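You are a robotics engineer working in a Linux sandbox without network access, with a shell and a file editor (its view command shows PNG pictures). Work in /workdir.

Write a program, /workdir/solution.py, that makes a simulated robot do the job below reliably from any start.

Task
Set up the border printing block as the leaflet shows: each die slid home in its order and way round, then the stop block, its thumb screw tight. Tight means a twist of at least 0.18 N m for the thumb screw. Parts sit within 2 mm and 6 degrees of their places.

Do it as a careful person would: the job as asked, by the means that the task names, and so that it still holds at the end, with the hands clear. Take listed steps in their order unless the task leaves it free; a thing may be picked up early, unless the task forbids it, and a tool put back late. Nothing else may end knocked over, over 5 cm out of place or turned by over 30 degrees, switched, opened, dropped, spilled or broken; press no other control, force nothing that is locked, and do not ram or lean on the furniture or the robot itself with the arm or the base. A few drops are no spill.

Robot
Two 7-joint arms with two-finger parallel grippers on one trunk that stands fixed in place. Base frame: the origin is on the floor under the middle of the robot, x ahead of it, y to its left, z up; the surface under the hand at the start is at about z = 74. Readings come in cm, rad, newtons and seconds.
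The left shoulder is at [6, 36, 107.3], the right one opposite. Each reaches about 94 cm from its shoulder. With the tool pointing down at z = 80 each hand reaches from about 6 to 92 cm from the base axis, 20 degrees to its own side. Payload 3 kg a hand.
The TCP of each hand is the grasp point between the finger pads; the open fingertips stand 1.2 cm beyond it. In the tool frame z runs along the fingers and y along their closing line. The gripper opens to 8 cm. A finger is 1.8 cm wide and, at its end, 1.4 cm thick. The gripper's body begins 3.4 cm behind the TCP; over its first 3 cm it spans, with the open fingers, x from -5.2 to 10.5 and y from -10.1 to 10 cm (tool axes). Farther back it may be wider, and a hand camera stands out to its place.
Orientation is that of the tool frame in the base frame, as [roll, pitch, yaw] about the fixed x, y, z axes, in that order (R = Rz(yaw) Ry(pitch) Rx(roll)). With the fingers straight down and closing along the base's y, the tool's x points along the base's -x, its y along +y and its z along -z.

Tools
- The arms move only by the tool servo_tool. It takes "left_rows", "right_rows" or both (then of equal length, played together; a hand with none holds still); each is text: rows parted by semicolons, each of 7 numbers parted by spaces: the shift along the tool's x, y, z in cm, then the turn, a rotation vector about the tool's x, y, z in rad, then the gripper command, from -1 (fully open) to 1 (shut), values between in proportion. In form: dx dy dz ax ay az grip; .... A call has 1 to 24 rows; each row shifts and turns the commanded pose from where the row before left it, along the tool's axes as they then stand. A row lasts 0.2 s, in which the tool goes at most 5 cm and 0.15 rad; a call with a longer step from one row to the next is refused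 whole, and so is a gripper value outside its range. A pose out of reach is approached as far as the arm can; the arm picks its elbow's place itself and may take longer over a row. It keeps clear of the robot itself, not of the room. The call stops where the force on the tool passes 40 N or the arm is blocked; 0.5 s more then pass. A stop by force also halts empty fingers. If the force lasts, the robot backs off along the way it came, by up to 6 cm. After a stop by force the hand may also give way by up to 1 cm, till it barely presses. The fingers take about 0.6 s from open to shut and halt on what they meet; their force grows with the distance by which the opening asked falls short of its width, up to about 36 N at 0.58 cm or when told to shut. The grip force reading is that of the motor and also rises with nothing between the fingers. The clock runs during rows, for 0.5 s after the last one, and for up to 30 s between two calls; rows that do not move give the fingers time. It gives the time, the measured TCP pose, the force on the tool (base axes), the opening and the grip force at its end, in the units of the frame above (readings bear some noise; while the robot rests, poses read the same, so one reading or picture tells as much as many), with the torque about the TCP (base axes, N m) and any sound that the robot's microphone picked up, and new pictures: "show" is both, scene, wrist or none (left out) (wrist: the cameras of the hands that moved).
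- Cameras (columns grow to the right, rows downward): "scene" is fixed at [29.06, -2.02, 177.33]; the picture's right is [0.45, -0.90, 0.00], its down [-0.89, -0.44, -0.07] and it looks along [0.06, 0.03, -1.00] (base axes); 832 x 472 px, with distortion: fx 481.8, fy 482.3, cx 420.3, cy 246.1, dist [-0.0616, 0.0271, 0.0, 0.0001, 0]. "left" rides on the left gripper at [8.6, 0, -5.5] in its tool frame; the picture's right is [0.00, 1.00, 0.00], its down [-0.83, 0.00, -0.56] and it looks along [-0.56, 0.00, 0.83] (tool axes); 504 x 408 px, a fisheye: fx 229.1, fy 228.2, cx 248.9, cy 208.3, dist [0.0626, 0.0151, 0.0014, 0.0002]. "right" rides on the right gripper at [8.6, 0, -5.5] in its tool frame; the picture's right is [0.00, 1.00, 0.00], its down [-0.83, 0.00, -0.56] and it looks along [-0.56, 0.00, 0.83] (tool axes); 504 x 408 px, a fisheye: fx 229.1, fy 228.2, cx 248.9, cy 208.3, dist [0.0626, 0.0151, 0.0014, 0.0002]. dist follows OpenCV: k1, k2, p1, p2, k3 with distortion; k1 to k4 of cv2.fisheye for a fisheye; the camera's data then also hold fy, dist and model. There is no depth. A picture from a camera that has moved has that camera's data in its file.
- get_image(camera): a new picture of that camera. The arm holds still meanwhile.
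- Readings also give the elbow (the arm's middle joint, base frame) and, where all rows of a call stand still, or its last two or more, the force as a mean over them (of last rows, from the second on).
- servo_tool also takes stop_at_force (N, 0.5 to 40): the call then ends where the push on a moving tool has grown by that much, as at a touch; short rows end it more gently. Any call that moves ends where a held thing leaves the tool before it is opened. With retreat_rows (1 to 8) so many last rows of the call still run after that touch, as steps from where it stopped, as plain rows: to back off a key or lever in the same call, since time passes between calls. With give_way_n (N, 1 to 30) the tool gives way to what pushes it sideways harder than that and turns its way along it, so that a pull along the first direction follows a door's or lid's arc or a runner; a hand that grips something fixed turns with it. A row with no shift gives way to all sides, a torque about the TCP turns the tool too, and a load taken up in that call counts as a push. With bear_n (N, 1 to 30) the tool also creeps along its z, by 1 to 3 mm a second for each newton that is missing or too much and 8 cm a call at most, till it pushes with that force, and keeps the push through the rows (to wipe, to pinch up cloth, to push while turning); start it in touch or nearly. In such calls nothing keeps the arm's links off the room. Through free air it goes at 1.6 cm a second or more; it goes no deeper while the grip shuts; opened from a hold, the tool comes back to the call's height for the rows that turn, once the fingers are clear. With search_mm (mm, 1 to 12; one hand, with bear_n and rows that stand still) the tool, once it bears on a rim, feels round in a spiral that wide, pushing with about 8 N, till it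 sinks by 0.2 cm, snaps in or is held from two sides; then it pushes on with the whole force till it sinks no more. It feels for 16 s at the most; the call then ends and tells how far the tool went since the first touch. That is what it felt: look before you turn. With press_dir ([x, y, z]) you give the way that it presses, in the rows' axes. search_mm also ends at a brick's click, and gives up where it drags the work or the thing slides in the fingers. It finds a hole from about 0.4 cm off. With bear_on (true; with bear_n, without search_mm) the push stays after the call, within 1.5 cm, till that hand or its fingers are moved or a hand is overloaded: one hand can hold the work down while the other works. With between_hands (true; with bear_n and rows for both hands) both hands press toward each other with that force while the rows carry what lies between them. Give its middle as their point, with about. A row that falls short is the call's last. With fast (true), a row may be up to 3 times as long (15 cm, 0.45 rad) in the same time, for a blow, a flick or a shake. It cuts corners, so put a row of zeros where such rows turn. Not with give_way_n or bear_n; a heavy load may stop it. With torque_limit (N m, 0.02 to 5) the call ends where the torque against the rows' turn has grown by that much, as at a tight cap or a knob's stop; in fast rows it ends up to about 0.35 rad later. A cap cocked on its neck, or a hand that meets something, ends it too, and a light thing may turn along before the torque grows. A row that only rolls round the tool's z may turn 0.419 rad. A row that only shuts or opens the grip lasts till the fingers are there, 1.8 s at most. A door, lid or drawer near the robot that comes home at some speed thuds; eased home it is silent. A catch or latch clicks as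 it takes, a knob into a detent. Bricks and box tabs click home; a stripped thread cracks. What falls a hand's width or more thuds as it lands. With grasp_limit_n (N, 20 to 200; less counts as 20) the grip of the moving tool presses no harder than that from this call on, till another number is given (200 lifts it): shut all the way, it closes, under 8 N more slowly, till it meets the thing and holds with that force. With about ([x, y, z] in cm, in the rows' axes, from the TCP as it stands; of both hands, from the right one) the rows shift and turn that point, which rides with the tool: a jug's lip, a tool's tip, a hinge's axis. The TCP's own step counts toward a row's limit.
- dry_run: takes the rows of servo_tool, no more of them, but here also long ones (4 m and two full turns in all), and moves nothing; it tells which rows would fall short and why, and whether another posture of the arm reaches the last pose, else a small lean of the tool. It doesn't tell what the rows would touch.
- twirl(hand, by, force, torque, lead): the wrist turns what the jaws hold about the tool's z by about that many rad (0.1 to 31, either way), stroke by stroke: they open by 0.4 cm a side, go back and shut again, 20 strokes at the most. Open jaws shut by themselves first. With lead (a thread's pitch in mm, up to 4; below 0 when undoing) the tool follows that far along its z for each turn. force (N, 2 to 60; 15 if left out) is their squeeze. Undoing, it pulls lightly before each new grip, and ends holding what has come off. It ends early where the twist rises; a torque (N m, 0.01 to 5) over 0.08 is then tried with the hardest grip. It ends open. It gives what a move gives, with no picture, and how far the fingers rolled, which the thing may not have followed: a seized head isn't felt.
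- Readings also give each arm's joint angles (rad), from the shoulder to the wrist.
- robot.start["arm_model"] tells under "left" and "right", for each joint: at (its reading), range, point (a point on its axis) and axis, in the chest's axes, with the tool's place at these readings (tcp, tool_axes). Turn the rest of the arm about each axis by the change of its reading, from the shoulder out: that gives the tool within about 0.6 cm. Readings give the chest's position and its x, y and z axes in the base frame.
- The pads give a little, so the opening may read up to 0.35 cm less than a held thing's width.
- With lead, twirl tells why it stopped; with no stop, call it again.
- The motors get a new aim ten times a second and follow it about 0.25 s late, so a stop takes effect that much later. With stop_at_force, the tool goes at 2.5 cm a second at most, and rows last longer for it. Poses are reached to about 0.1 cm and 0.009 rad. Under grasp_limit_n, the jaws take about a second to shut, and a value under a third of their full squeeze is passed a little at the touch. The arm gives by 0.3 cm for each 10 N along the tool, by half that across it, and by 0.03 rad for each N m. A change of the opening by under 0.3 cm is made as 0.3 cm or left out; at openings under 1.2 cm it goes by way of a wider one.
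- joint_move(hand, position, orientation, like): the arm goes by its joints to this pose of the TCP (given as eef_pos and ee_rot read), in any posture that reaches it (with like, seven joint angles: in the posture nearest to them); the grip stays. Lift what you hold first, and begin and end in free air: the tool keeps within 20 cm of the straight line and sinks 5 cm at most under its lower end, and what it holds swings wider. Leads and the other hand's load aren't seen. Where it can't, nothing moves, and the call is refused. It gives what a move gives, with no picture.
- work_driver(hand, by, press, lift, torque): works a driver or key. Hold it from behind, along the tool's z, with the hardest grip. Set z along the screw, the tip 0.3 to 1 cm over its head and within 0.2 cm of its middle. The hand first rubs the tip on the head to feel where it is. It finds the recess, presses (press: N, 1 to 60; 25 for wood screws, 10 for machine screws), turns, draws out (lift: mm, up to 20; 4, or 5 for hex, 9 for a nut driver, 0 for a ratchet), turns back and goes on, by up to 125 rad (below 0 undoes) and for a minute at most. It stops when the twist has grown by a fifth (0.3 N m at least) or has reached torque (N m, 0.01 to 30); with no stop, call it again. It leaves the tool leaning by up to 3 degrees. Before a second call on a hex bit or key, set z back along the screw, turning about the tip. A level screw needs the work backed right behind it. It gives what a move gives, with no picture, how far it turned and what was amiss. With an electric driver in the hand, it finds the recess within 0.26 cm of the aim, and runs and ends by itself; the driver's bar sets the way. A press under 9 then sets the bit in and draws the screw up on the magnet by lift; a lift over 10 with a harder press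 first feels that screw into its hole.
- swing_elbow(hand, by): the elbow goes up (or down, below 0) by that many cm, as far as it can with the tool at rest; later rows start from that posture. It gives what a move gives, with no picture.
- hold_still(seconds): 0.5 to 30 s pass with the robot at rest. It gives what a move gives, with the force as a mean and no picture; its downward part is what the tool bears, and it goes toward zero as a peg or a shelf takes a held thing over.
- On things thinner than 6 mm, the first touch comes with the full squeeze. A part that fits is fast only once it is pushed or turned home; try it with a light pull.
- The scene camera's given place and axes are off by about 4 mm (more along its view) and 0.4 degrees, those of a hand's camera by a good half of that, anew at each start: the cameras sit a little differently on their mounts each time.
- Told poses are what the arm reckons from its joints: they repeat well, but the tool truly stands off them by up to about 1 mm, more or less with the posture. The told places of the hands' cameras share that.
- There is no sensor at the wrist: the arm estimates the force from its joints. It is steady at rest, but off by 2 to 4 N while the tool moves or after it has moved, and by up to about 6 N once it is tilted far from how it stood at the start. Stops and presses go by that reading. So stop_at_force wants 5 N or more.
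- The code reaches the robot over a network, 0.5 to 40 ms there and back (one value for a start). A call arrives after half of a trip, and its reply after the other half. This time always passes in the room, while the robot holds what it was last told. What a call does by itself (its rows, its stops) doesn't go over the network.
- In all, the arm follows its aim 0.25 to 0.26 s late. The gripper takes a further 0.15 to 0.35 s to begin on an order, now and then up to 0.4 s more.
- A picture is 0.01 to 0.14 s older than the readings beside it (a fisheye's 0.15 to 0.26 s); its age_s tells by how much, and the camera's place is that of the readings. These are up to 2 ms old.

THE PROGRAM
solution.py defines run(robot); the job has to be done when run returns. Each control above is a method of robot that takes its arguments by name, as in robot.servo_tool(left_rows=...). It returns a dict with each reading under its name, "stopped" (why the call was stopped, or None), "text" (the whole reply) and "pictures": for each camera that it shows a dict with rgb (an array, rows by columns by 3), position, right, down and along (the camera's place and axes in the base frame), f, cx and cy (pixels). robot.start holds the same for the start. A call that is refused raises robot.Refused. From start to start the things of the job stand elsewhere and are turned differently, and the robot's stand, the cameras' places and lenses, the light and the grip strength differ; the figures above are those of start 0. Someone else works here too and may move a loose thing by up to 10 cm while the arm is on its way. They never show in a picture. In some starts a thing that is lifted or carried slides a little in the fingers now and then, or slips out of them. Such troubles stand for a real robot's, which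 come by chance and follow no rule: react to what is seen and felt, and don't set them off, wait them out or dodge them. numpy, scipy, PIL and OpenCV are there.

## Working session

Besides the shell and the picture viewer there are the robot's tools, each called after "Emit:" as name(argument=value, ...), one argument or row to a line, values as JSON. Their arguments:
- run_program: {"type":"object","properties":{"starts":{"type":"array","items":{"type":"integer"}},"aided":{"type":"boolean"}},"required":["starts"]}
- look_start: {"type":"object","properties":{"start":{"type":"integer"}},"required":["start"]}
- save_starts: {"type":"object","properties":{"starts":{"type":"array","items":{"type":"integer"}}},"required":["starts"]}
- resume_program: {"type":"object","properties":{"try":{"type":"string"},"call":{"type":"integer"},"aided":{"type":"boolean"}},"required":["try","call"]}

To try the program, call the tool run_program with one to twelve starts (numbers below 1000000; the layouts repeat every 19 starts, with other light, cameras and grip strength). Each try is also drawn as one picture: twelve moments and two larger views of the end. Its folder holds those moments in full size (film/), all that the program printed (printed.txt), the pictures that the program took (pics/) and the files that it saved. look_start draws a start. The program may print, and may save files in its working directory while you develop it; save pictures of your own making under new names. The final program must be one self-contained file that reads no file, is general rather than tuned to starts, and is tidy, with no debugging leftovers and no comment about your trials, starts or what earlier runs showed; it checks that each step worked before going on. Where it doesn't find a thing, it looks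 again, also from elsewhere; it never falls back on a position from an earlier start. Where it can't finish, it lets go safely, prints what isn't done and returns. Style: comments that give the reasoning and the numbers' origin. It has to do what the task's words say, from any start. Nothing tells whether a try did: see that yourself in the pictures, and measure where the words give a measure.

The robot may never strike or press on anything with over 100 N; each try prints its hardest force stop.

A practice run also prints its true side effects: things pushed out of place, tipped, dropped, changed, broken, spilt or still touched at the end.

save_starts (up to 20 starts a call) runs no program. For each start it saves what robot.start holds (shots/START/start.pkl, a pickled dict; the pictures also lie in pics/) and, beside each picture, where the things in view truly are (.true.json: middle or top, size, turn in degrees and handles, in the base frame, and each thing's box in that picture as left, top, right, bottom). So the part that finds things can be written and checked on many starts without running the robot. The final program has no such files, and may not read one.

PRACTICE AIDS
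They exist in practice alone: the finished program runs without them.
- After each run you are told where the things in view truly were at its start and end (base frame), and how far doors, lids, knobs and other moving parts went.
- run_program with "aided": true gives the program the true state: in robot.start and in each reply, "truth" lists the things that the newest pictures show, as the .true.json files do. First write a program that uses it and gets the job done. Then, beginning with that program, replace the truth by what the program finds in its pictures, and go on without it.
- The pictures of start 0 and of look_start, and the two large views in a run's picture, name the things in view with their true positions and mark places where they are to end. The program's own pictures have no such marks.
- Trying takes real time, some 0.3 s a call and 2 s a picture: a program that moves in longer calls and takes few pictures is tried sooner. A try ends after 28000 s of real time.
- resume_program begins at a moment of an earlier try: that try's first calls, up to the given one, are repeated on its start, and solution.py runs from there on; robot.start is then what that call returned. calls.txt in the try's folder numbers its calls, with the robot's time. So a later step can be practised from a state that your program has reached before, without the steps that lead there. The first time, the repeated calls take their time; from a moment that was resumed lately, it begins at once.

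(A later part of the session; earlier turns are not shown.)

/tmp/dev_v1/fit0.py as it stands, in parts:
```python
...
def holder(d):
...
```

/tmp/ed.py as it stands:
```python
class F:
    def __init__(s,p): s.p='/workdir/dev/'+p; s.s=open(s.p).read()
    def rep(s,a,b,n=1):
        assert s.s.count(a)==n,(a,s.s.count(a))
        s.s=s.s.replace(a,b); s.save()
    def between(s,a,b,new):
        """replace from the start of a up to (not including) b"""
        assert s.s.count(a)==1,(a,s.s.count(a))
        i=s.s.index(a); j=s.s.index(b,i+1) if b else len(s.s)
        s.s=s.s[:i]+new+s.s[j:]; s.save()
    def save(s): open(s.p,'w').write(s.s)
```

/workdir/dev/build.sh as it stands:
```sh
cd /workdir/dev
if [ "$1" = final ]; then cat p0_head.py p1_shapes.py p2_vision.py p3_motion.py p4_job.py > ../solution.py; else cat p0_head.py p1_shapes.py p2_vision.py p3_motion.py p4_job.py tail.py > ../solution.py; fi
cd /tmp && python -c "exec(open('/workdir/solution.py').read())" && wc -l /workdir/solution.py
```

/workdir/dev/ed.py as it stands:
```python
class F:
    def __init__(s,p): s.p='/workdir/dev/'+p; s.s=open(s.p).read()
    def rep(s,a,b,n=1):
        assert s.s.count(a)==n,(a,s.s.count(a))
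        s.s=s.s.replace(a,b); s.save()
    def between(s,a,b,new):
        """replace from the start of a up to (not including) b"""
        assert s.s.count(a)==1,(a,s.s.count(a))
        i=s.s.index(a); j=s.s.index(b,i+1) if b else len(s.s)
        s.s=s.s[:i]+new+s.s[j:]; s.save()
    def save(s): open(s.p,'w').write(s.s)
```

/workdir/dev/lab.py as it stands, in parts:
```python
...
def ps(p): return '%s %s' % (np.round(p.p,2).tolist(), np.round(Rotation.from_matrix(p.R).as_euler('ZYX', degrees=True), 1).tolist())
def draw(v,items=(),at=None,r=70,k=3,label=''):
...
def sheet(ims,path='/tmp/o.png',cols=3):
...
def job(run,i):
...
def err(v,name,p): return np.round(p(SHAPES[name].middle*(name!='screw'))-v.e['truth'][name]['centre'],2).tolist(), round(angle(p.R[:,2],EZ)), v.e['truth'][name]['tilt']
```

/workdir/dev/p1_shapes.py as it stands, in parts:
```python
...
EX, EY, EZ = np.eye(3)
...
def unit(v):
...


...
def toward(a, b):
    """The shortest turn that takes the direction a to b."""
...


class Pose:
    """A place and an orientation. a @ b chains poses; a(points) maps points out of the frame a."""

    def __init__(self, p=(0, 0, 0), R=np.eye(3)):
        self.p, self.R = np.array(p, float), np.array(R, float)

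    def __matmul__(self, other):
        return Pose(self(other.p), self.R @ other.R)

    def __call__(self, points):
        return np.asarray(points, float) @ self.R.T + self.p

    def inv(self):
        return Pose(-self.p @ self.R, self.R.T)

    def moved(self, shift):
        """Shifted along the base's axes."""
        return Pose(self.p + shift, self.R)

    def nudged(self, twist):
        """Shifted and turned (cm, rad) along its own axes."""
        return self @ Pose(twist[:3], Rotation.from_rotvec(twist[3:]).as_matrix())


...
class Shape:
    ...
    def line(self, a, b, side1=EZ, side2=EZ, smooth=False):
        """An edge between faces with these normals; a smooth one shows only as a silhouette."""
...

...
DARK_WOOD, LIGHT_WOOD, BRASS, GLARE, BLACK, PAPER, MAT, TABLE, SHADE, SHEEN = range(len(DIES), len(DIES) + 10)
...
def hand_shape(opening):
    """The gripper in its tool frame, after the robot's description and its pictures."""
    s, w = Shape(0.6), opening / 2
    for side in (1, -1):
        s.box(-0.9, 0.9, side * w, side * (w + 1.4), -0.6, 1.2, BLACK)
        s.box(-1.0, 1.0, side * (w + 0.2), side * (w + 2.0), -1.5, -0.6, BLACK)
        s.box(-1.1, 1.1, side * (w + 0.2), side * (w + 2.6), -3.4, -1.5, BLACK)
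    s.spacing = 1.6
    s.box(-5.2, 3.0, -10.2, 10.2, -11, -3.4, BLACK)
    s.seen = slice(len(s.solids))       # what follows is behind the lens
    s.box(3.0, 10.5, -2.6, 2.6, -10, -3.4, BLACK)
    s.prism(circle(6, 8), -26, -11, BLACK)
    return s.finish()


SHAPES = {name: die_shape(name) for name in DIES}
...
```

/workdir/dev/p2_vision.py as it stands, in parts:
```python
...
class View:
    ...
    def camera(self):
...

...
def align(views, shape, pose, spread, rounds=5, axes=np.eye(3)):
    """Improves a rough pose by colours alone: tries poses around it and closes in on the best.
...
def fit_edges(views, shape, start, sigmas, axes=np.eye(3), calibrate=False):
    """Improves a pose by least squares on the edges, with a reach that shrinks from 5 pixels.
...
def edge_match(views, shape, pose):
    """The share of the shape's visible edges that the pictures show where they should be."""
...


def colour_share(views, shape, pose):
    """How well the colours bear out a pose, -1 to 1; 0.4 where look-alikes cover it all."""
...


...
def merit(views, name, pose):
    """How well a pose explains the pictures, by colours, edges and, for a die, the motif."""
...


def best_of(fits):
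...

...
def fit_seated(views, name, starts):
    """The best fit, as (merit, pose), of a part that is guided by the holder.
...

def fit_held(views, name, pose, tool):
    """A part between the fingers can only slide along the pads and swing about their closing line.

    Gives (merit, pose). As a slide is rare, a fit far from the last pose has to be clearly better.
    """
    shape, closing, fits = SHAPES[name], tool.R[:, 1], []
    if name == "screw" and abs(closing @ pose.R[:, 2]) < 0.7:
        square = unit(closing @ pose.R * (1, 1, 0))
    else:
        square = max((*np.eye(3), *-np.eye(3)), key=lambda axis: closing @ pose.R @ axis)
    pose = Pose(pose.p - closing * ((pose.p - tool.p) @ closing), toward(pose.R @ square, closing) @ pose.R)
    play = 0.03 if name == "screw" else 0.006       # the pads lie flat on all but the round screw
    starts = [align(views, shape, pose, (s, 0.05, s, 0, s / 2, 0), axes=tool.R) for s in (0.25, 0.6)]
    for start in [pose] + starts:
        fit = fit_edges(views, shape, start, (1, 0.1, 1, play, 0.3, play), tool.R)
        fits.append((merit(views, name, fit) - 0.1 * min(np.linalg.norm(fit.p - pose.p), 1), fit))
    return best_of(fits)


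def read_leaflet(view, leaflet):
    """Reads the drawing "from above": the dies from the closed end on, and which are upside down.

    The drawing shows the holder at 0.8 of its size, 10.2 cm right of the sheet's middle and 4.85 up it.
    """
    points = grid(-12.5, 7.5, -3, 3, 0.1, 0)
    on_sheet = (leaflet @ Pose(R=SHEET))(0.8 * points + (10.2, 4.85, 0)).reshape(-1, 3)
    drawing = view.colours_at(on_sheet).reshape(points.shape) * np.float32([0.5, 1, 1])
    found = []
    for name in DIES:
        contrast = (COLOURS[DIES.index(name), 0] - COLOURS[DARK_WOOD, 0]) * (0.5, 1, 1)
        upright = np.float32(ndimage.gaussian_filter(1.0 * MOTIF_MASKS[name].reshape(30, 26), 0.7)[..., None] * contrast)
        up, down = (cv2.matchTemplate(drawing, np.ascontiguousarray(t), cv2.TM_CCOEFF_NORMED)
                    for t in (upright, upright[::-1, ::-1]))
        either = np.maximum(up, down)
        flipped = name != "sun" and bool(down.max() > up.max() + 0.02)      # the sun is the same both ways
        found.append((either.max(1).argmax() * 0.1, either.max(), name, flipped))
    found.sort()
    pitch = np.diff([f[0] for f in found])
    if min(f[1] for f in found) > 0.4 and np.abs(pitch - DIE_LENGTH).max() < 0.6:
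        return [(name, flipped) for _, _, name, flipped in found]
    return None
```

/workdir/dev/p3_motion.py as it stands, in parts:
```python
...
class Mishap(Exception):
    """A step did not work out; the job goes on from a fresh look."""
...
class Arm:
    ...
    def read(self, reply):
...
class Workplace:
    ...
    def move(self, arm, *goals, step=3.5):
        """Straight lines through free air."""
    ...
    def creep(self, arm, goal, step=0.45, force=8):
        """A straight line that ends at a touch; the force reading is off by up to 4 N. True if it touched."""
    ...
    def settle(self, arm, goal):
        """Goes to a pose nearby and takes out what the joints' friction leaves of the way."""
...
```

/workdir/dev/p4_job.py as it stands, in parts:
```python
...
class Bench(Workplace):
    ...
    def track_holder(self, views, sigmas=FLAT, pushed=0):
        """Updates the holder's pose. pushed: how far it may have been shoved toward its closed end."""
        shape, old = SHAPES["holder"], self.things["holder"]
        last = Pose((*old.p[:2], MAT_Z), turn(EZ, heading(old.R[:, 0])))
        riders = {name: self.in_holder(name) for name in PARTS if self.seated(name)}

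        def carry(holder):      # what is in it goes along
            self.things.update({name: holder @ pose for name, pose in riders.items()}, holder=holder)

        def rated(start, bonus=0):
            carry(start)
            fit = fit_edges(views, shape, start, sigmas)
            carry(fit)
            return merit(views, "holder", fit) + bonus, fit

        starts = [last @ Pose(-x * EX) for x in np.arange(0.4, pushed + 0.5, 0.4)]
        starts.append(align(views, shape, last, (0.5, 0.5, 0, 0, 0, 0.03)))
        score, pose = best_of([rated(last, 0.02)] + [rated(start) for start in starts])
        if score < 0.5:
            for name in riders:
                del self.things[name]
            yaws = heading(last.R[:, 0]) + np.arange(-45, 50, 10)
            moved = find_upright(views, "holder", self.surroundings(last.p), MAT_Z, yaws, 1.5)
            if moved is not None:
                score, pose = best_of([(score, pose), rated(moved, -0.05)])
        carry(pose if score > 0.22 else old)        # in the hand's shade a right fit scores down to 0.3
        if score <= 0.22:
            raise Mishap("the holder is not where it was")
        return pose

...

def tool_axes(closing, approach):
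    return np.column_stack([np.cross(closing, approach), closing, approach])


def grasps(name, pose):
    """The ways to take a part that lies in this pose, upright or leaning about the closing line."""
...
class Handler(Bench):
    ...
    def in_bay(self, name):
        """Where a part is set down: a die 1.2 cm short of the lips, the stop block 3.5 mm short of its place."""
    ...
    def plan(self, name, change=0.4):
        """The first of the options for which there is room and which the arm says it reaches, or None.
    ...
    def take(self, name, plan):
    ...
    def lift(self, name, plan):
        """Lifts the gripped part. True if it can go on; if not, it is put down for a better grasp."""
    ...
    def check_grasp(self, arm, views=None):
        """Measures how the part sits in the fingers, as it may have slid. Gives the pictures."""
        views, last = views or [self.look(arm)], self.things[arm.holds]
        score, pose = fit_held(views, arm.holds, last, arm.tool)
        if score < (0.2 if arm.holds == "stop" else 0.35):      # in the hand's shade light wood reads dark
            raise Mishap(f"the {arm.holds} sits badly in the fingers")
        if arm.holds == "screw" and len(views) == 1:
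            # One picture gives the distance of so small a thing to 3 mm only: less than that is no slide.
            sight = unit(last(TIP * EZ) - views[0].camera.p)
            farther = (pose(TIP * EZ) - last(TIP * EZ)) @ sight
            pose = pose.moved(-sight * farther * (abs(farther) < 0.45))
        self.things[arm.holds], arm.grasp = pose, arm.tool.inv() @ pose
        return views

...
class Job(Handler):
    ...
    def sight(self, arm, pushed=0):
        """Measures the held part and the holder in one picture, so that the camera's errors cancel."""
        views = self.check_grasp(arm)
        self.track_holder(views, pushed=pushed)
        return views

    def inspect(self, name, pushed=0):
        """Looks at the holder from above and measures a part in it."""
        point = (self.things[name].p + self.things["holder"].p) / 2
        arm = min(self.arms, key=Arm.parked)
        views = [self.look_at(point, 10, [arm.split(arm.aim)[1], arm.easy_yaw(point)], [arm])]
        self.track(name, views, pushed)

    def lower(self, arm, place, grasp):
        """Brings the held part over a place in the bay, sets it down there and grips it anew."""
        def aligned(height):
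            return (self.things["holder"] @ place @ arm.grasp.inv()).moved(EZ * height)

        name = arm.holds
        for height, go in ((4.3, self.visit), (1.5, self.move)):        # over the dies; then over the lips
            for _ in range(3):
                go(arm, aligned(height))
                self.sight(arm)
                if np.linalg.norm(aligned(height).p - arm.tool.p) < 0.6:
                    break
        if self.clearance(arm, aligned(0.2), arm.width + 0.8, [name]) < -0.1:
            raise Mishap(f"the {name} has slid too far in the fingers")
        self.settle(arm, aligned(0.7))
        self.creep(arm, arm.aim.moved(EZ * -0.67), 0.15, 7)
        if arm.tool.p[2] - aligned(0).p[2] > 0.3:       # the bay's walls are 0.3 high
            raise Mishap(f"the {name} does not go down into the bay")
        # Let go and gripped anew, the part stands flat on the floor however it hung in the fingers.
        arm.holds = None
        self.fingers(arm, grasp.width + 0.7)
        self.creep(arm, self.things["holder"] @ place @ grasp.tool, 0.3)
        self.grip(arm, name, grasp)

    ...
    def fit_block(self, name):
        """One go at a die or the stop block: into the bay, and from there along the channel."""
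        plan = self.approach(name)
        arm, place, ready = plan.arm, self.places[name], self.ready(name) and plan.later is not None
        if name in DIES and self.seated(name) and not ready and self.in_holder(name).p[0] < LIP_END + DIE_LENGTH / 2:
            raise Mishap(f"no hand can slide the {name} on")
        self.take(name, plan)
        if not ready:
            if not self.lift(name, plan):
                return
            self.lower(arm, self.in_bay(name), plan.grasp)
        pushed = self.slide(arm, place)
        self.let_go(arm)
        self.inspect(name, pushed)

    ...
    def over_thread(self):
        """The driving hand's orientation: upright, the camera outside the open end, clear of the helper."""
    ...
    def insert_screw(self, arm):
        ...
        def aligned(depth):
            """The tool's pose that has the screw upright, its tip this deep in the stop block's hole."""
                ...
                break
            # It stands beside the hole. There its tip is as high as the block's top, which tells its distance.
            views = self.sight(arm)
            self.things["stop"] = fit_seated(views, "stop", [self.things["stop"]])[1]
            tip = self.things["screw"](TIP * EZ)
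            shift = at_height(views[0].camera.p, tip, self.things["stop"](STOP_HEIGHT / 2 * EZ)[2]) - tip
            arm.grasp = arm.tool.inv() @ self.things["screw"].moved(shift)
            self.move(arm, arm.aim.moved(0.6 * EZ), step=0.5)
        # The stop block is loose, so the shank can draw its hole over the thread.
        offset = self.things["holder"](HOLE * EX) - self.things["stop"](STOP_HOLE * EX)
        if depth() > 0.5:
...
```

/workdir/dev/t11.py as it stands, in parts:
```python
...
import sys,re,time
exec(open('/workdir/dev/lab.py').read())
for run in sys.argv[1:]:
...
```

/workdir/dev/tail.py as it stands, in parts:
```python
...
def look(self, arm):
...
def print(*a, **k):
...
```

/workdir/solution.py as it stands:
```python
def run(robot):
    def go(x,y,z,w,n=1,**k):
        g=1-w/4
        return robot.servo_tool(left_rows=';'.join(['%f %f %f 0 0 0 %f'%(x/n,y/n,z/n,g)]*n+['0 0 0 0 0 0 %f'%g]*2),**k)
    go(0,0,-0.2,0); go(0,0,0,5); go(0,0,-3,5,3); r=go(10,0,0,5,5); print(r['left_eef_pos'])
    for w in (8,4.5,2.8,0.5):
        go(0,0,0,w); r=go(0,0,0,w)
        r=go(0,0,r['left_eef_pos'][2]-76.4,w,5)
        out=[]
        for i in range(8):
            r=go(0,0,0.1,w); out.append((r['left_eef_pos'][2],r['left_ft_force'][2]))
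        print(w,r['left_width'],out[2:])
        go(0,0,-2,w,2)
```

Emit:
resume_program(
  try="017_start48",
  call=309,
)

```text
start 48: the program ran to its end; ended at 626 s after 52 calls; force stops 3, the hardest at 44 N; side effects: bb holder is still touched; picture: runs/022_start48/film.png
truly, at the start (base frame, cm): lotus die middle [43.0, -22.9, 76.2], turned 176.0 degrees; fish die middle [25.5, 19.0, 76.2], turned 81.0 degrees; elephant die middle [42.0, -15.8, 76.2], turned -142.0 degrees; leaf die middle [57.5, 24.4, 76.2], turned 180.0 degrees; sun die middle [58.7, 4.0, 76.1], turned -105.0 degrees; stop block middle [28.4, 2.1, 75.5], turned 179.0 degrees; thumb screw middle [51.2, 10.2, 76.1], turned -84.0 degrees; printing block leaflet middle [75.7, 3.1, 87.3], turned -92.0 degrees; die holder middle [44.5, 6.0, 76.0], turned -90.0 degrees; grey project board middle [41.5, 6.0, 74.4], turned -90.0 degrees; screw rest middle [34.5, 34.0, 75.7], turned -90.0 degrees
truly, at the end (base frame, cm): lotus die middle [44.8, 16.3, 78.8], turned -91.0 degrees; fish die middle [44.8, 13.1, 78.8], turned -91.0 degrees; elephant die middle [44.8, 9.9, 78.8], turned -91.0 degrees; leaf die middle [44.7, 6.7, 78.8], turned -91.0 degrees; sun die middle [44.6, 3.5, 78.8], turned -91.0 degrees; stop block middle [44.5, -1.4, 78.1], turned -91.0 degrees; thumb screw middle [51.5, 10.0, 76.1], turned -29.0 degrees; die holder middle [44.7, 7.3, 77.1], turned -91.0 degrees; grey project board middle [41.5, 6.0, 74.4], turned -90.0 degrees; screw rest middle [34.5, 34.0, 75.7], turned -90.0 degrees; printing block leaflet middle [75.7, 3.1, 87.3], turned -92.0 degrees
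[44.59, 8.44, 81.16]
8 8.0 [(76.09, 1.3), (76.07, 3.4), (76.07, 4.0), (76.06, 6.9), (76.06, 9.4), (76.05, 12.1)]
4.5 5.55 [(77.58, -0.9), (77.58, 4.4), (77.57, 7.0), (77.57, 9.7), (77.57, 12.6), (77.57, 15.5)]
2.8 5.55 [(77.55, 38.2), (77.55, 38.4), (77.57, -3.4), (77.57, 2.2), (77.56, 3.5), (77.56, 8.5)]
0.5 5.55 [(77.55, 5.4), (77.55, 11.8), (77.55, 11.0), (77.54, 14.5), (77.54, 19.2), (77.54, 17.2)]
```

```bash
cd /workdir; sed -i 's/r=go(10,0,0,5,5)/r=go(-7,9,0,5,5)/' solution.py
```

```text
(no output)
```

Emit:
resume_program(
  try="017_start48",
  call=309,
)

```text
start 48: the program ran to its end; ended at 627 s after 52 calls; force stops 0; side effects: none; picture: runs/023_start48/film.png
truly, at the start (base frame, cm): lotus die middle [43.0, -22.9, 76.2], turned 176.0 degrees; fish die middle [25.5, 19.0, 76.2], turned 81.0 degrees; elephant die middle [42.0, -15.8, 76.2], turned -142.0 degrees; leaf die middle [57.5, 24.4, 76.2], turned 180.0 degrees; sun die middle [58.7, 4.0, 76.1], turned -105.0 degrees; stop block middle [28.4, 2.1, 75.5], turned 179.0 degrees; thumb screw middle [51.2, 10.2, 76.1], turned -84.0 degrees; printing block leaflet middle [75.7, 3.1, 87.3], turned -92.0 degrees; die holder middle [44.5, 6.0, 76.0], turned -90.0 degrees; grey project board middle [41.5, 6.0, 74.4], turned -90.0 degrees; screw rest middle [34.5, 34.0, 75.7], turned -90.0 degrees
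truly, at the end (base frame, cm): lotus die middle [44.7, 16.3, 77.6], turned -91.0 degrees; fish die middle [44.7, 13.1, 77.6], turned -91.0 degrees; elephant die middle [44.7, 9.9, 77.6], turned -91.0 degrees; leaf die middle [44.6, 6.7, 77.6], turned -91.0 degrees; sun die middle [44.5, 3.5, 77.6], turned -91.0 degrees; stop block middle [44.5, -1.4, 76.9], turned -91.0 degrees; thumb screw middle [51.5, 10.0, 76.1], turned -29.0 degrees; die holder middle [44.6, 7.3, 76.0], turned -91.0 degrees; grey project board middle [41.5, 6.0, 74.4], turned -90.0 degrees; printing block leaflet middle [75.7, 3.1, 87.3], turned -92.0 degrees
[53.32, -8.69, 80.92]
8 8.0 [(76.15, 1.2), (76.12, 2.7), (76.12, 5.8), (76.12, 8.1), (76.11, 10.2), (76.11, 12.4)]
4.5 4.5 [(76.13, 0.6), (76.11, 2.8), (76.11, 5.5), (76.11, 7.6), (76.1, 9.7), (76.1, 9.8)]
2.8 2.8 [(76.15, 0.5), (76.11, 2.2), (76.11, 5.1), (76.11, 7.4), (76.1, 9.6), (76.1, 11.8)]
0.5 0.4 [(76.14, 0.8), (76.11, 2.9), (76.11, 5.8), (76.11, 8.0), (76.1, 10.2), (76.1, 12.4)]
```

```bash
cd /workdir; python - <<'E'
exec(open('/workdir/dev/ed.py').read())
f=F('p1_shapes.py')
f.rep('''    """The gripper in its tool frame, after the robot's description and its pictures."""''','''    """The gripper in its tool frame, after the robot's description, its pictures and a touch of the mat."""''')
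f.rep("side * (w + 1.4), -0.6, 1.2, BLACK)","side * (w + 1.4), -0.6, 1.27, BLACK)")
f=F('p2_vision.py')
f.between('def fit_held(','def read_leaflet(','''def fit_held(views, name, pose, tool):
    """A part between the fingers can only slide along the pads and swing about their closing line.

    Gives (merit, pose). As a slide is rare, a fit far from the last pose has to be clearly better.
    """
    shape, closing, fits = SHAPES[name], tool.R[:, 1], []
    if name == "screw" and abs(closing @ pose.R[:, 2]) < 0.7:
        square = unit(closing @ pose.R * (1, 1, 0))
    else:
        square = max((*np.eye(3), *-np.eye(3)), key=lambda axis: closing @ pose.R @ axis)
    pose = Pose(pose.p - closing * ((pose.p - tool.p) @ closing), toward(pose.R @ square, closing) @ pose.R)
    sight = pose.p - views[0].camera.p
    axes = tool_axes(closing, unit(sight - closing * (sight @ closing)))
    play = 0.03 if name == "screw" else 0.006       # the pads lie flat on all but the round screw
    # One picture gives the distance of a thing as small as the screw to 5 mm only, so that is left as it is.
    depth = 0.01 if name == "screw" and len(views) == 1 else 1
    starts = [pose] + [pose.moved(axes[:, 0] * shift) for shift in (0.3, -0.3)]
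    starts += [align(views, shape, pose, (s, 0.05, s * depth, 0, s / 2, 0), axes=axes) for s in (0.25, 0.6)]
    for start in starts:
        fit = fit_edges(views, shape, start, (1, 0.1, depth, play, 0.3, play), axes)
        fits.append((merit(views, name, fit) - 0.1 * min(np.linalg.norm(fit.p - pose.p), 1), fit))
    return best_of(fits)


''')
f=F('p1_shapes.py')
f.rep('''class Pose:''','''def tool_axes(closing, approach):
    return np.column_stack([np.cross(closing, approach), closing, approach])


class Pose:''')
f=F('p4_job.py')
f.rep('''def tool_axes(closing, approach):
    return np.column_stack([np.cross(closing, approach), closing, approach])


''','')
f.between('''        views, last = views or [self.look(arm)], self.things[arm.holds]''','''        self.things[arm.holds], arm.grasp = pose''','''        views = views or [self.look(arm)]
        score, pose = fit_held(views, arm.holds, self.things[arm.holds], arm.tool)
        if score < (0.2 if arm.holds == "stop" else 0.35):      # in the hand's shade light wood reads dark
            raise Mishap(f"the {arm.holds} sits badly in the fingers")
''')
# regrip higher, release a little above the floor
f.rep('''        self.creep(arm, arm.aim.moved(EZ * -0.67), 0.15, 7)
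        if arm.tool.p[2] - aligned(0).p[2] > 0.3:       # the bay's walls are 0.3 high
''','''        self.creep(arm, arm.aim.moved(EZ * -0.6), 0.15, 7)      # it drops the last millimetre
        if arm.tool.p[2] - aligned(0).p[2] > 0.3:       # the bay's walls are a little higher than that
''')
f.rep('''        self.take(name, plan)
        if not ready:
            if not self.lift(name, plan):
                return
            self.lower(arm, self.in_bay(name), plan.grasp)
''','''        # For sliding it is held 2.5 mm higher than for carrying, so that no fingertip catches on the holder.
        sliding = plan.grasp._replace(tool=plan.grasp.tool @ Pose(-0.25 * EZ))
        self.take(name, plan._replace(grasp=sliding) if ready else plan)
        if not ready:
            if not self.lift(name, plan):
                return
            self.lower(arm, self.in_bay(name), sliding)
''')
f.between('''        self.check_grasp(arm)
        for height, go in ((3, self.visit)''','''        # The stop block is loose, so the shank''','''        self.check_grasp(arm)
        for height, go in ((3, self.visit), (0.8, self.move)):
            for _ in range(3):
                go(arm, aligned(-height))
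                self.things["stop"] = fit_seated(self.sight(arm), "stop", [self.things["stop"]])[1]
                if np.linalg.norm(aligned(-height).p - arm.tool.p) < 0.4:
                    break
        # The hole leaves the shank 0.7 mm a side. The picture is about that good across the line of sight,
        # and worse along it, so the tip dabs at points 1 mm apart, the likeliest first, until it goes in.
        dabs = [np.array([x + y % 2 / 2, y * 0.87, 0]) / 10 for x in range(-4, 4) for y in (0, 1, -1)]
        for dab in sorted(dabs, key=lambda dab: np.linalg.norm(dab * (1, 1.5, 0))):
            self.settle(arm, aligned(-0.35).moved(self.over_thread() @ dab))
            self.creep(arm, arm.aim.moved(-1.2 * EZ), 0.15, 7)
            if depth() > 0.5:
                break
            self.move(arm, arm.aim.moved(0.4 * EZ), step=0.4)
''')
# calibration: the holder may seem too high or too low
f.rep('''        starts.append(align(views, shape, last, (0.5, 0.5, 0, 0, 0, 0.03)))
''','''        heights = (0, -0.3, 0.3, -0.6, 0.6) if sigmas[2] > 0.1 else (0,)       # as an unknown camera sees it
        starts += [align(views, shape, last.moved(z * EZ), (0.5, 0.5, 0, 0, 0, 0.03)) for z in heights]
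''')
E
cat > /tmp/a.py <<'E'
exec(open('/workdir/dev/lab.py').read())
run='020_start52'
for i in (11,14,31):
    j,v=job(run,i); j.mounts['right']=np.zeros(6)
    p=j.track_holder([v],(1, 1, 0.5, 0.002, 0.002, 0.3)); print(i,ps(p),edge_match([v],SHAPES['holder'],p))
for i in (73,105,106,107,108,109):
    j,v=job(run,i); n=v.e['holds']; tool=j.arms[1].tool
    s,p=fit_held([v],n,j.things[n],tool); print(i,n,'%.2f'%s,ps(tool.inv()@p),err(v,n,p))
run='020_start56'
j,v=job(run,31); print(ps(j.things['holder']),colour_share([v],SHAPES['holder'],j.things['holder']),edge_match([v],SHAPES['holder'],j.things['holder']))
sheet([draw(v,[('holder',j.things['holder'])],k=1)],cols=1)
E
python /tmp/a.py; sh dev/build.sh
```

```text
11 [59.36, -9.19, 74.27] [-89.8, -0.0, -0.1] 0.29364811008504854
14 [59.36, -9.17, 74.26] [-89.8, -0.0, -0.1] 0.2914882297616043
31 [59.35, -9.2, 74.26] [-89.7, -0.0, -0.1] 0.2953446613076253
73 leaf 0.47 [0.01, -0.05, 2.21] [-0.0, 1.3, -180.0] ([-0.06, -0.01, -0.05], 1, 0)
105 screw 0.87 [-0.1, 0.0, 1.91] [180.0, -0.7, -179.3] ([-0.05, -0.07, -0.02], 43, 45)
106 screw 0.71 [-0.11, 0.0, 1.92] [-180.0, 0.0, -179.4] ([0.03, -0.04, 0.07], 0, 1)
107 screw 0.82 [-0.09, 0.01, 1.93] [179.9, -0.5, -178.8] ([-0.03, -0.03, 0.07], 1, 1)
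108 screw 0.85 [-0.11, 0.01, 1.91] [-180.0, -0.2, -178.2] ([0.02, -0.09, 0.1], 1, 1)
109 screw 0.83 [-0.19, 0.03, 1.99] [-180.0, 2.1, -176.6] ([-0.05, 0.0, -0.03], 5, 6)
[54.48, -3.64, 74.82] [-89.7, -0.1, 0.0] -0.16013375342275912 0.13142298890626336
2018 /workdir/solution.py
```

View /tmp/o.png

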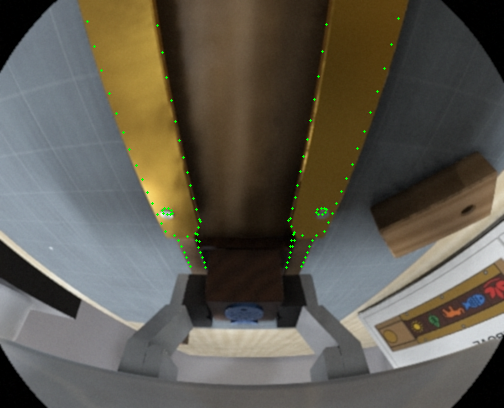

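```bash
cd /workdir; ls; ls dev; wc -l solution.py dev/p*.py dev/tail.py; cat dev/build.sh; cat dev/sum.sh
```

```text
dev
pics
runs
shots
solution.py
start0
b0.pkl
b1.pkl
base.py
big.pkl
build.sh
col.pkl
col.py
data.py
ed.py
ex1.py
ex2.py
ex3.py
ex4.py
fit0.py
geo.py
lab.py
meas1.py
meas2.py
mont.py
motif.py
motif2.py
off.py
p0_head.py
p1_shapes.py
p2_vision.py
p3_motion.py
p4_job.py
parts.pkl
sum.sh
t1.py
t10.py
t11.py
t2.py
t3.py
t4.py
t5.py
t6.py
t7.py
t8.py
t9.py
tail.py
tops.pkl
v1.py
v2.py
  2018 solution.py
     9 dev/p0_head.py
   304 dev/p1_shapes.py
   593 dev/p2_vision.py
   254 dev/p3_motion.py
   784 dev/p4_job.py
    74 dev/tail.py
  4036 total
cd /workdir/dev
if [ "$1" = final ]; then cat p0_head.py p1_shapes.py p2_vision.py p3_motion.py p4_job.py > ../solution.py; else cat p0_head.py p1_shapes.py p2_vision.py p3_motion.py p4_job.py tail.py > ../solution.py; fi
cd /tmp && python -c "exec(open('/workdir/solution.py').read())" && wc -l /workdir/solution.py
cd /workdir/runs
for d in $(ls -d ${1}_start*); do echo "== $d"; grep -E "STOPPED|BUG|Trouble|Not in|joint_move|SOUND|search|put_down" $d/dev.txt | grep -vE "changed by as much|twist at the wrist" | cut -c1-170; grep -E "\] twirl" $d/dev.txt | awk '{printf "%s ", $4} END {print ""}'; grep check_all $d/dev.txt | tail -1 | python3 -c "
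import sys,re
for l in sys.stdin: print('check', [float(x) for x in re.findall(r'\[(-?[\d.]+),',l)])"; done
```

```bash
cd /workdir; cat dev/p0_head.py dev/p1_shapes.py
```

```text
"""Sets up the border printing block."""
import collections
import functools
import itertools

import cv2
import numpy as np
from scipy import ndimage
from scipy.spatial.transform import Rotation

# --------------------------------------------------------------------------------------------------
# Small geometry
# --------------------------------------------------------------------------------------------------

EX, EY, EZ = np.eye(3)
DOWN = np.diag([-1.0, 1.0, -1.0])       # fingers straight down, closing along the base's y


def unit(v):
    return v / (np.linalg.norm(v, axis=-1, keepdims=True) + 1e-12)


def turn(axis, degrees):
    return Rotation.from_rotvec(np.asarray(axis, float) * np.radians(degrees)).as_matrix()


def rotvec(R):
    return Rotation.from_matrix(R).as_rotvec()


def heading(v):
    """Direction of a vector seen from above, in degrees."""
    return np.degrees(np.arctan2(v[1], v[0]))


def angle(a, b):
    return np.degrees(np.arccos(np.clip(unit(a) @ unit(b), -1, 1)))


def toward(a, b):
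    """The shortest turn that takes the direction a to b."""
    return turn(unit(np.cross(a, b)), angle(a, b))


def tool_axes(closing, approach):
    return np.column_stack([np.cross(closing, approach), closing, approach])


class Pose:
    """A place and an orientation. a @ b chains poses; a(points) maps points out of the frame a."""

    def __init__(self, p=(0, 0, 0), R=np.eye(3)):
        self.p, self.R = np.array(p, float), np.array(R, float)

    def __matmul__(self, other):
        return Pose(self(other.p), self.R @ other.R)

    def __call__(self, points):
        return np.asarray(points, float) @ self.R.T + self.p

    def inv(self):
        return Pose(-self.p @ self.R, self.R.T)

    def moved(self, shift):
        """Shifted along the base's axes."""
        return Pose(self.p + shift, self.R)

    def nudged(self, twist):
        """Shifted and turned (cm, rad) along its own axes."""
        return self @ Pose(twist[:3], Rotation.from_rotvec(twist[3:]).as_matrix())


# --------------------------------------------------------------------------------------------------
# Shapes. The sizes are measured on close pictures of the kit, to about 0.3 mm.
# --------------------------------------------------------------------------------------------------

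class Shape:
    """A union of upright prisms, with points sampled on its edges and on its faces."""

    def __init__(self, spacing):
        self.spacing = spacing
        self.solids, self._edges, self._faces = [], [], []
        self.seen = slice(None)     # the solids that can block a view

    def line(self, a, b, side1=EZ, side2=EZ, smooth=False):
        """An edge between faces with these normals; a smooth one shows only as a silhouette."""
        a, b = np.array(a, float), np.array(b, float)
        n = max(1, round(np.linalg.norm(b - a) / self.spacing))
        for t in (np.arange(n) + 0.5) / n:
            self._edges.append([*(a + (b - a) * t), *unit(b - a), *side1, *side2, smooth])

    def outline(self, xy, z):
        for a, b in zip(xy, np.roll(xy, -1, 0)):
            self.line([*a, z], [*b, z])

    def prism(self, xy, z0, z1, paint, smooth=False, base=True):
        """xy runs anticlockwise. base is False where the prism grows out of another without a seam."""
        xy = np.array(xy, float)
        step = np.roll(xy, -1, 0) - xy
        normals = unit(np.c_[step[:, 1], -step[:, 0], np.zeros(len(xy))])
        offsets = (normals[:, :2] * xy).sum(1)
        self.solids.append((np.vstack([normals, EZ, -EZ]), np.r_[offsets, z1, -z0]))

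        def cells(lo, hi):
            n = max(1, round((hi - lo) / self.spacing))
            return lo + (np.arange(n) + 0.5) * (hi - lo) / n, (hi - lo) / n

        zs, dz = cells(z0, z1)
        for a, d, n, n_next in zip(xy, step, normals, np.roll(normals, -1, 0)):
            self.line([*a, z1], [*(a + d), z1], n, EZ)
            if base:
                self.line([*a, z0], [*(a + d), z0], n, -EZ)
            self.line([*(a + d), z0], [*(a + d), z1], n, n_next, smooth)
            ss, ds = cells(0, np.linalg.norm(d))
            self._faces += [[*(a + unit(d) * s), z, *n, ds * dz, paint] for s in ss for z in zs]
        (xs, dx), (ys, dy) = (cells(lo, hi) for lo, hi in zip(xy.min(0), xy.max(0)))
        for q in itertools.product(xs, ys):
            if (normals[:, :2] @ q < offsets).all():
                self._faces += [[*q, z1, *EZ, dx * dy, paint], [*q, z0, *-EZ, dx * dy, paint]]

    def box(self, x0, x1, y0, y1, z0, z1, paint, base=True):
        y0, y1 = sorted((y0, y1))
        self.prism([(x0, y0), (x1, y0), (x1, y1), (x0, y1)], z0, z1, paint, base=base)

    def patch(self, points, paint):
        """Level points that only tell what colour to expect there."""
        self._faces += [[*q, *EZ, self.spacing ** 2, paint] for q in points]

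    def finish(self, R=np.eye(3)):
        """Turns the samples into arrays, and the whole shape by R."""
        e, f = np.array(self._edges), np.array(self._faces)
        f = f[self.distance(f[:, :3] + 0.03 * f[:, 3:6]) > 0]       # drop faces that lie inside
        f = f[np.random.default_rng(0).permutation(len(f))]         # so any first few are a fair sample
        self.solids = [(normals @ R.T, offsets) for normals, offsets in self.solids]
        self.edge, self.tangent, self.side1, self.side2 = (e[:, i:i + 3] @ R.T for i in (0, 3, 6, 9))
        self.smooth = e[:, 12] > 0
        self.face, self.normal = f[:, :3] @ R.T, f[:, 3:6] @ R.T
        self.area, self.paint = f[:, 6], f[:, 7].astype(int)
        self.low, self.high = self.edge.min(0), self.edge.max(0)
        self.middle = (self.low + self.high) / 2
        self.material = np.bincount(self.paint).argmax()
        return self

    def distance(self, points):
        """Distance of points from the shape, below 0 inside; near corners it errs on the short side."""
        return np.min([(points @ normals.T - offsets).max(-1) for normals, offsets in self.solids], 0)

    def hides(self, points, eye):
        """Which of the points the shape hides from the eye (all in the shape's frame)."""
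        ray = eye - points
        start = points + 0.06 * unit(ray)
        hidden = np.zeros(len(points), bool)
        for normals, offsets in self.solids[self.seen]:
            rate = ray @ normals.T
            t = (offsets - 0.015 - start @ normals.T) / np.where(rate == 0, 1e-9, rate)
            hidden |= np.where(rate < 0, t, 0).max(1) < np.where(rate >= 0, t, 1).min(1)
        return hidden


def circle(radius, n, x=0.0, y=0.0):
    a = np.arange(n) * 2 * np.pi / n
    return np.c_[x + radius * np.cos(a), y + radius * np.sin(a)]


def mirrored(half):
    return half + [(-x, y) for x, y in half[::-1] if x]


# Outlines of the motifs in mm, traced from the dies: x to the right, y up as the motif stands upright.
MOTIFS = {
    "lotus": [mirrored([(0, 13.2), (2.4, 8.5), (3.5, 3.7), (10.6, 6.7), (9.3, -0.8), (14.6, -3.6),
                        (11.5, -7.2), (3.5, -7.4), (0, -4.8)]),
              mirrored([(0, -11.3), (4, -10.8), (10.4, -8.8), (10.8, -10.9), (3, -13.6)])],
    "fish": [[(y, x) for x, y in mirrored([(0, -14.9), (4.4, -12.8), (6.3, -10.1), (7.5, -6.8), (7.3, 2),
                                           (3.7, 8), (3.9, 10), (6.1, 14.2), (0, 13.4)])]],
    "elephant": [[(-14.3, 8.4), (-14.3, 0.9), (-11.6, -1.1), (-7.1, 0.1), (-2.6, -0.8), (-2.4, -8.5),
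                  (1.2, -8.5), (1.6, -2.3), (5.8, -2.3), (8.6, -8.6), (11.8, -8.4), (11, -2.6),
                  (14.7, -2.7), (13.3, 3.1), (8.3, 6.1), (-0.8, 6.1), (-5.8, 7.9), (-8.8, 6.6),
                  (-10.2, 2.8), (-11.6, 8.4)]],
    "leaf": [mirrored([(0, 13.2), (1.5, 12.2), (3.6, 7.8), (5.9, 4.8), (7.1, 0.4), (6.1, -4.3),
                       (1.3, -7.9), (0.7, -12.7)])],
    "sun": [circle(1, 24) * np.tile([12.6, 7.3], 12)[:, None]],
}
DIES = list(MOTIFS)
# Materials are numbered, the colours of the motifs first.
DARK_WOOD, LIGHT_WOOD, BRASS, GLARE, BLACK, PAPER, MAT, TABLE, SHADE, SHEEN = range(len(DIES), len(DIES) + 10)

DIE_LENGTH, DIE_WIDTH, DIE_HEIGHT, FOOT_WIDTH = 3.19, 2.78, 2.71, 3.77
STOP_LENGTH, STOP_WIDTH, STOP_HEIGHT, STOP_HOLE = 5.8, 3.8, 1.5, 1.41
HEAD_RADIUS, SHANK = 1.3, 0.54
HEAD_TOP, NECK, TIP = 1.58, 0.62, -1.57     # along the screw, from its middle
# The holder: x runs from the closed end to the open bay, z up from its underside.
FLOOR, END_WALL, LIP_END, LIP_TOP, HOLE = 1.4, -10.6, 5.4, 2.3, 9.75
MAT_LENGTH, MAT_WIDTH, MAT_THICKNESS = 68.0, 33.0, 0.8


def in_motif(name, xy):
    """Which of the points (cm, on a die's top) lie on the motif."""
    outlines = [np.float32(o) / 10 for o in MOTIFS[name]]
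    return np.array([any(cv2.pointPolygonTest(o, (float(x), float(y)), False) > 0 for o in outlines)
                     for x, y in xy])


def die_shape(name):
    """Origin under the middle of the foot; x runs along the channel, the foot stands out in y."""
    s, a, f, c = Shape(0.28), DIE_LENGTH / 2, FOOT_WIDTH / 2, 0.2
    s.prism([(c - a, -f), (a - c, -f), (a, c - f), (a, f - c), (a - c, f), (c - a, f), (-a, f - c),
             (-a, c - f)], 0, 0.55, DARK_WOOD)
    s.box(-a, a, -DIE_WIDTH / 2, DIE_WIDTH / 2, 0.55, DIE_HEIGHT, DARK_WOOD, base=False)
    if name != "sun":       # the sun's rays are too fine to serve as edges
        for o in MOTIFS[name]:
            s.outline(np.array(o) / 10, DIE_HEIGHT + 0.09)
    s.finish()
    top = np.flatnonzero(s.face[:, 2] == DIE_HEIGHT)
    motif = top[in_motif(name, s.face[top, :2])]
    s.paint[motif] = DIES.index(name)
    s.area[motif] *= 3      # it alone tells the dies apart, so it weighs more
    return s


def stop_shape():
    """Origin in its middle. Its edges are bevelled, so its outline shows 0.4 mm inside its size."""
    s, (a, b, c) = Shape(0.35), np.array([STOP_LENGTH, STOP_WIDTH, STOP_HEIGHT]) / 2 - 0.04
    s.box(-a, a, -b, b, -c, c, LIGHT_WOOD)
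    s.outline(circle(0.34, 14, STOP_HOLE), STOP_HEIGHT / 2)
    s.patch([(x, y, STOP_HEIGHT / 2) for x, y in circle(0.15, 10, STOP_HOLE)], DARK_WOOD)
    return s.finish()


def screw_shape():
    s = Shape(0.22)
    s.prism(circle(HEAD_RADIUS - 0.02, 28), NECK, HEAD_TOP, BRASS, smooth=True)     # the knurl's mean outline
    s.prism(circle(SHANK / 2, 8), TIP, NECK, BRASS, smooth=True)
    s.finish().middle = EZ * (NECK + HEAD_TOP) / 2      # the head is what shows from afar
    return s


def holder_shape():
    s = Shape(0.5)
    s.box(-11.6, 11.55, -2.8, 2.8, 0, FLOOR, LIGHT_WOOD)
    s.box(-11.6, END_WALL, -2.8, 2.8, FLOOR, 2.38, LIGHT_WOOD, base=False)
    for side in (1, -1):
        s.box(LIP_END, 11.4, 2.03 * side, 2.8 * side, FLOOR, 1.7, LIGHT_WOOD)
        s.box(END_WALL, LIP_END, 2.03 * side, 2.8 * side, FLOOR, 2.07, LIGHT_WOOD, base=False)
    s.outline(circle(0.32, 12, HOLE), FLOOR)
    return with_lips(s)


def with_lips(s):
    """Adds the holder's two brass lips, with their rivets."""
    lip = [(END_WALL, 1.46), (4.66, 1.46), (LIP_END, 1.8), (LIP_END, 2.8), (END_WALL, 2.8)]
    for side in (1, -1):
        s.prism([(x, y * side) for x, y in lip[::side]], 2.07, LIP_TOP, BRASS, base=False)
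        for x in (-9.2, -2.6, 4.0):
            s.outline(circle(0.18, 8, x, 2.4 * side), LIP_TOP + 0.03)
    return s.finish()


def rest_shape():
    s = Shape(0.5)
    s.prism(circle(2.4, 24), 0, 1.8, BLACK, smooth=True)
    return s.finish()


def mat_shape():
    """Origin in the middle of its top. It is known by its rim: grey within, the table's wood without."""
    s, a, b = Shape(1.5), MAT_LENGTH / 2, MAT_WIDTH / 2
    s.solids.append((np.vstack([np.eye(3), -np.eye(3)]), np.array([a, b, -0.01, a, b, MAT_THICKNESS])))
    s.outline(np.array([(-a, -b), (a, -b), (a, b), (-a, b)]), 0)
    for x, y in itertools.product(np.arange(-38.25, 39, 1.5), np.arange(-20.25, 21, 1.5)):
        out = max(abs(x) - a, abs(y) - b)
        if 0.5 < abs(out) < 4:
            s.patch([(x, y, 0)], TABLE if out > 0 else MAT)
    return s.finish()


SHEET_WIDTH, SHEET_LENGTH = 42.0, 30.6
SHEET = turn(EX, 60)        # the leaflet leans back by 30 degrees; axes: right, up the sheet, out of it


def leaflet_shape():
    """Origin in the middle of its lower edge, y away from the reader. It is known by that edge."""
    s, a = Shape(1.2), SHEET_WIDTH / 2
    s.solids.append((np.vstack([np.eye(3), -np.eye(3)]), np.array([a, SHEET_LENGTH, -0.01, a, 0, 6])))
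    s.outline(np.array([(-a, 0), (a, 0), (a, SHEET_LENGTH), (-a, SHEET_LENGTH)]), 0)
    for x, y in itertools.product(np.arange(-26.4, 27, 1.2), np.arange(-3, 12, 1.2)):
        if abs(x) < a and y > 0:
            s.patch([(x, y, 0)], PAPER)
        elif y < 3:
            s.patch([np.array([x, y, 0]) @ SHEET], TABLE)
    return s.finish(SHEET)


@functools.lru_cache(maxsize=None)
def hand_shape(opening):
    """The gripper in its tool frame, after the robot's description, its pictures and a touch of the mat."""
    s, w = Shape(0.6), opening / 2
    for side in (1, -1):
        s.box(-0.9, 0.9, side * w, side * (w + 1.4), -0.6, 1.27, BLACK)
        s.box(-1.0, 1.0, side * (w + 0.2), side * (w + 2.0), -1.5, -0.6, BLACK)
        s.box(-1.1, 1.1, side * (w + 0.2), side * (w + 2.6), -3.4, -1.5, BLACK)
    s.spacing = 1.6
    s.box(-5.2, 3.0, -10.2, 10.2, -11, -3.4, BLACK)
    s.seen = slice(len(s.solids))       # what follows is behind the lens
    s.box(3.0, 10.5, -2.6, 2.6, -10, -3.4, BLACK)
    s.prism(circle(6, 8), -26, -11, BLACK)
    return s.finish()


SHAPES = {name: die_shape(name) for name in DIES}
SHAPES.update(stop=stop_shape(), screw=screw_shape(), holder=holder_shape(), rest=rest_shape(),
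              mat=mat_shape(), leaflet=leaflet_shape())
LIPS = with_lips(Shape(1))
```

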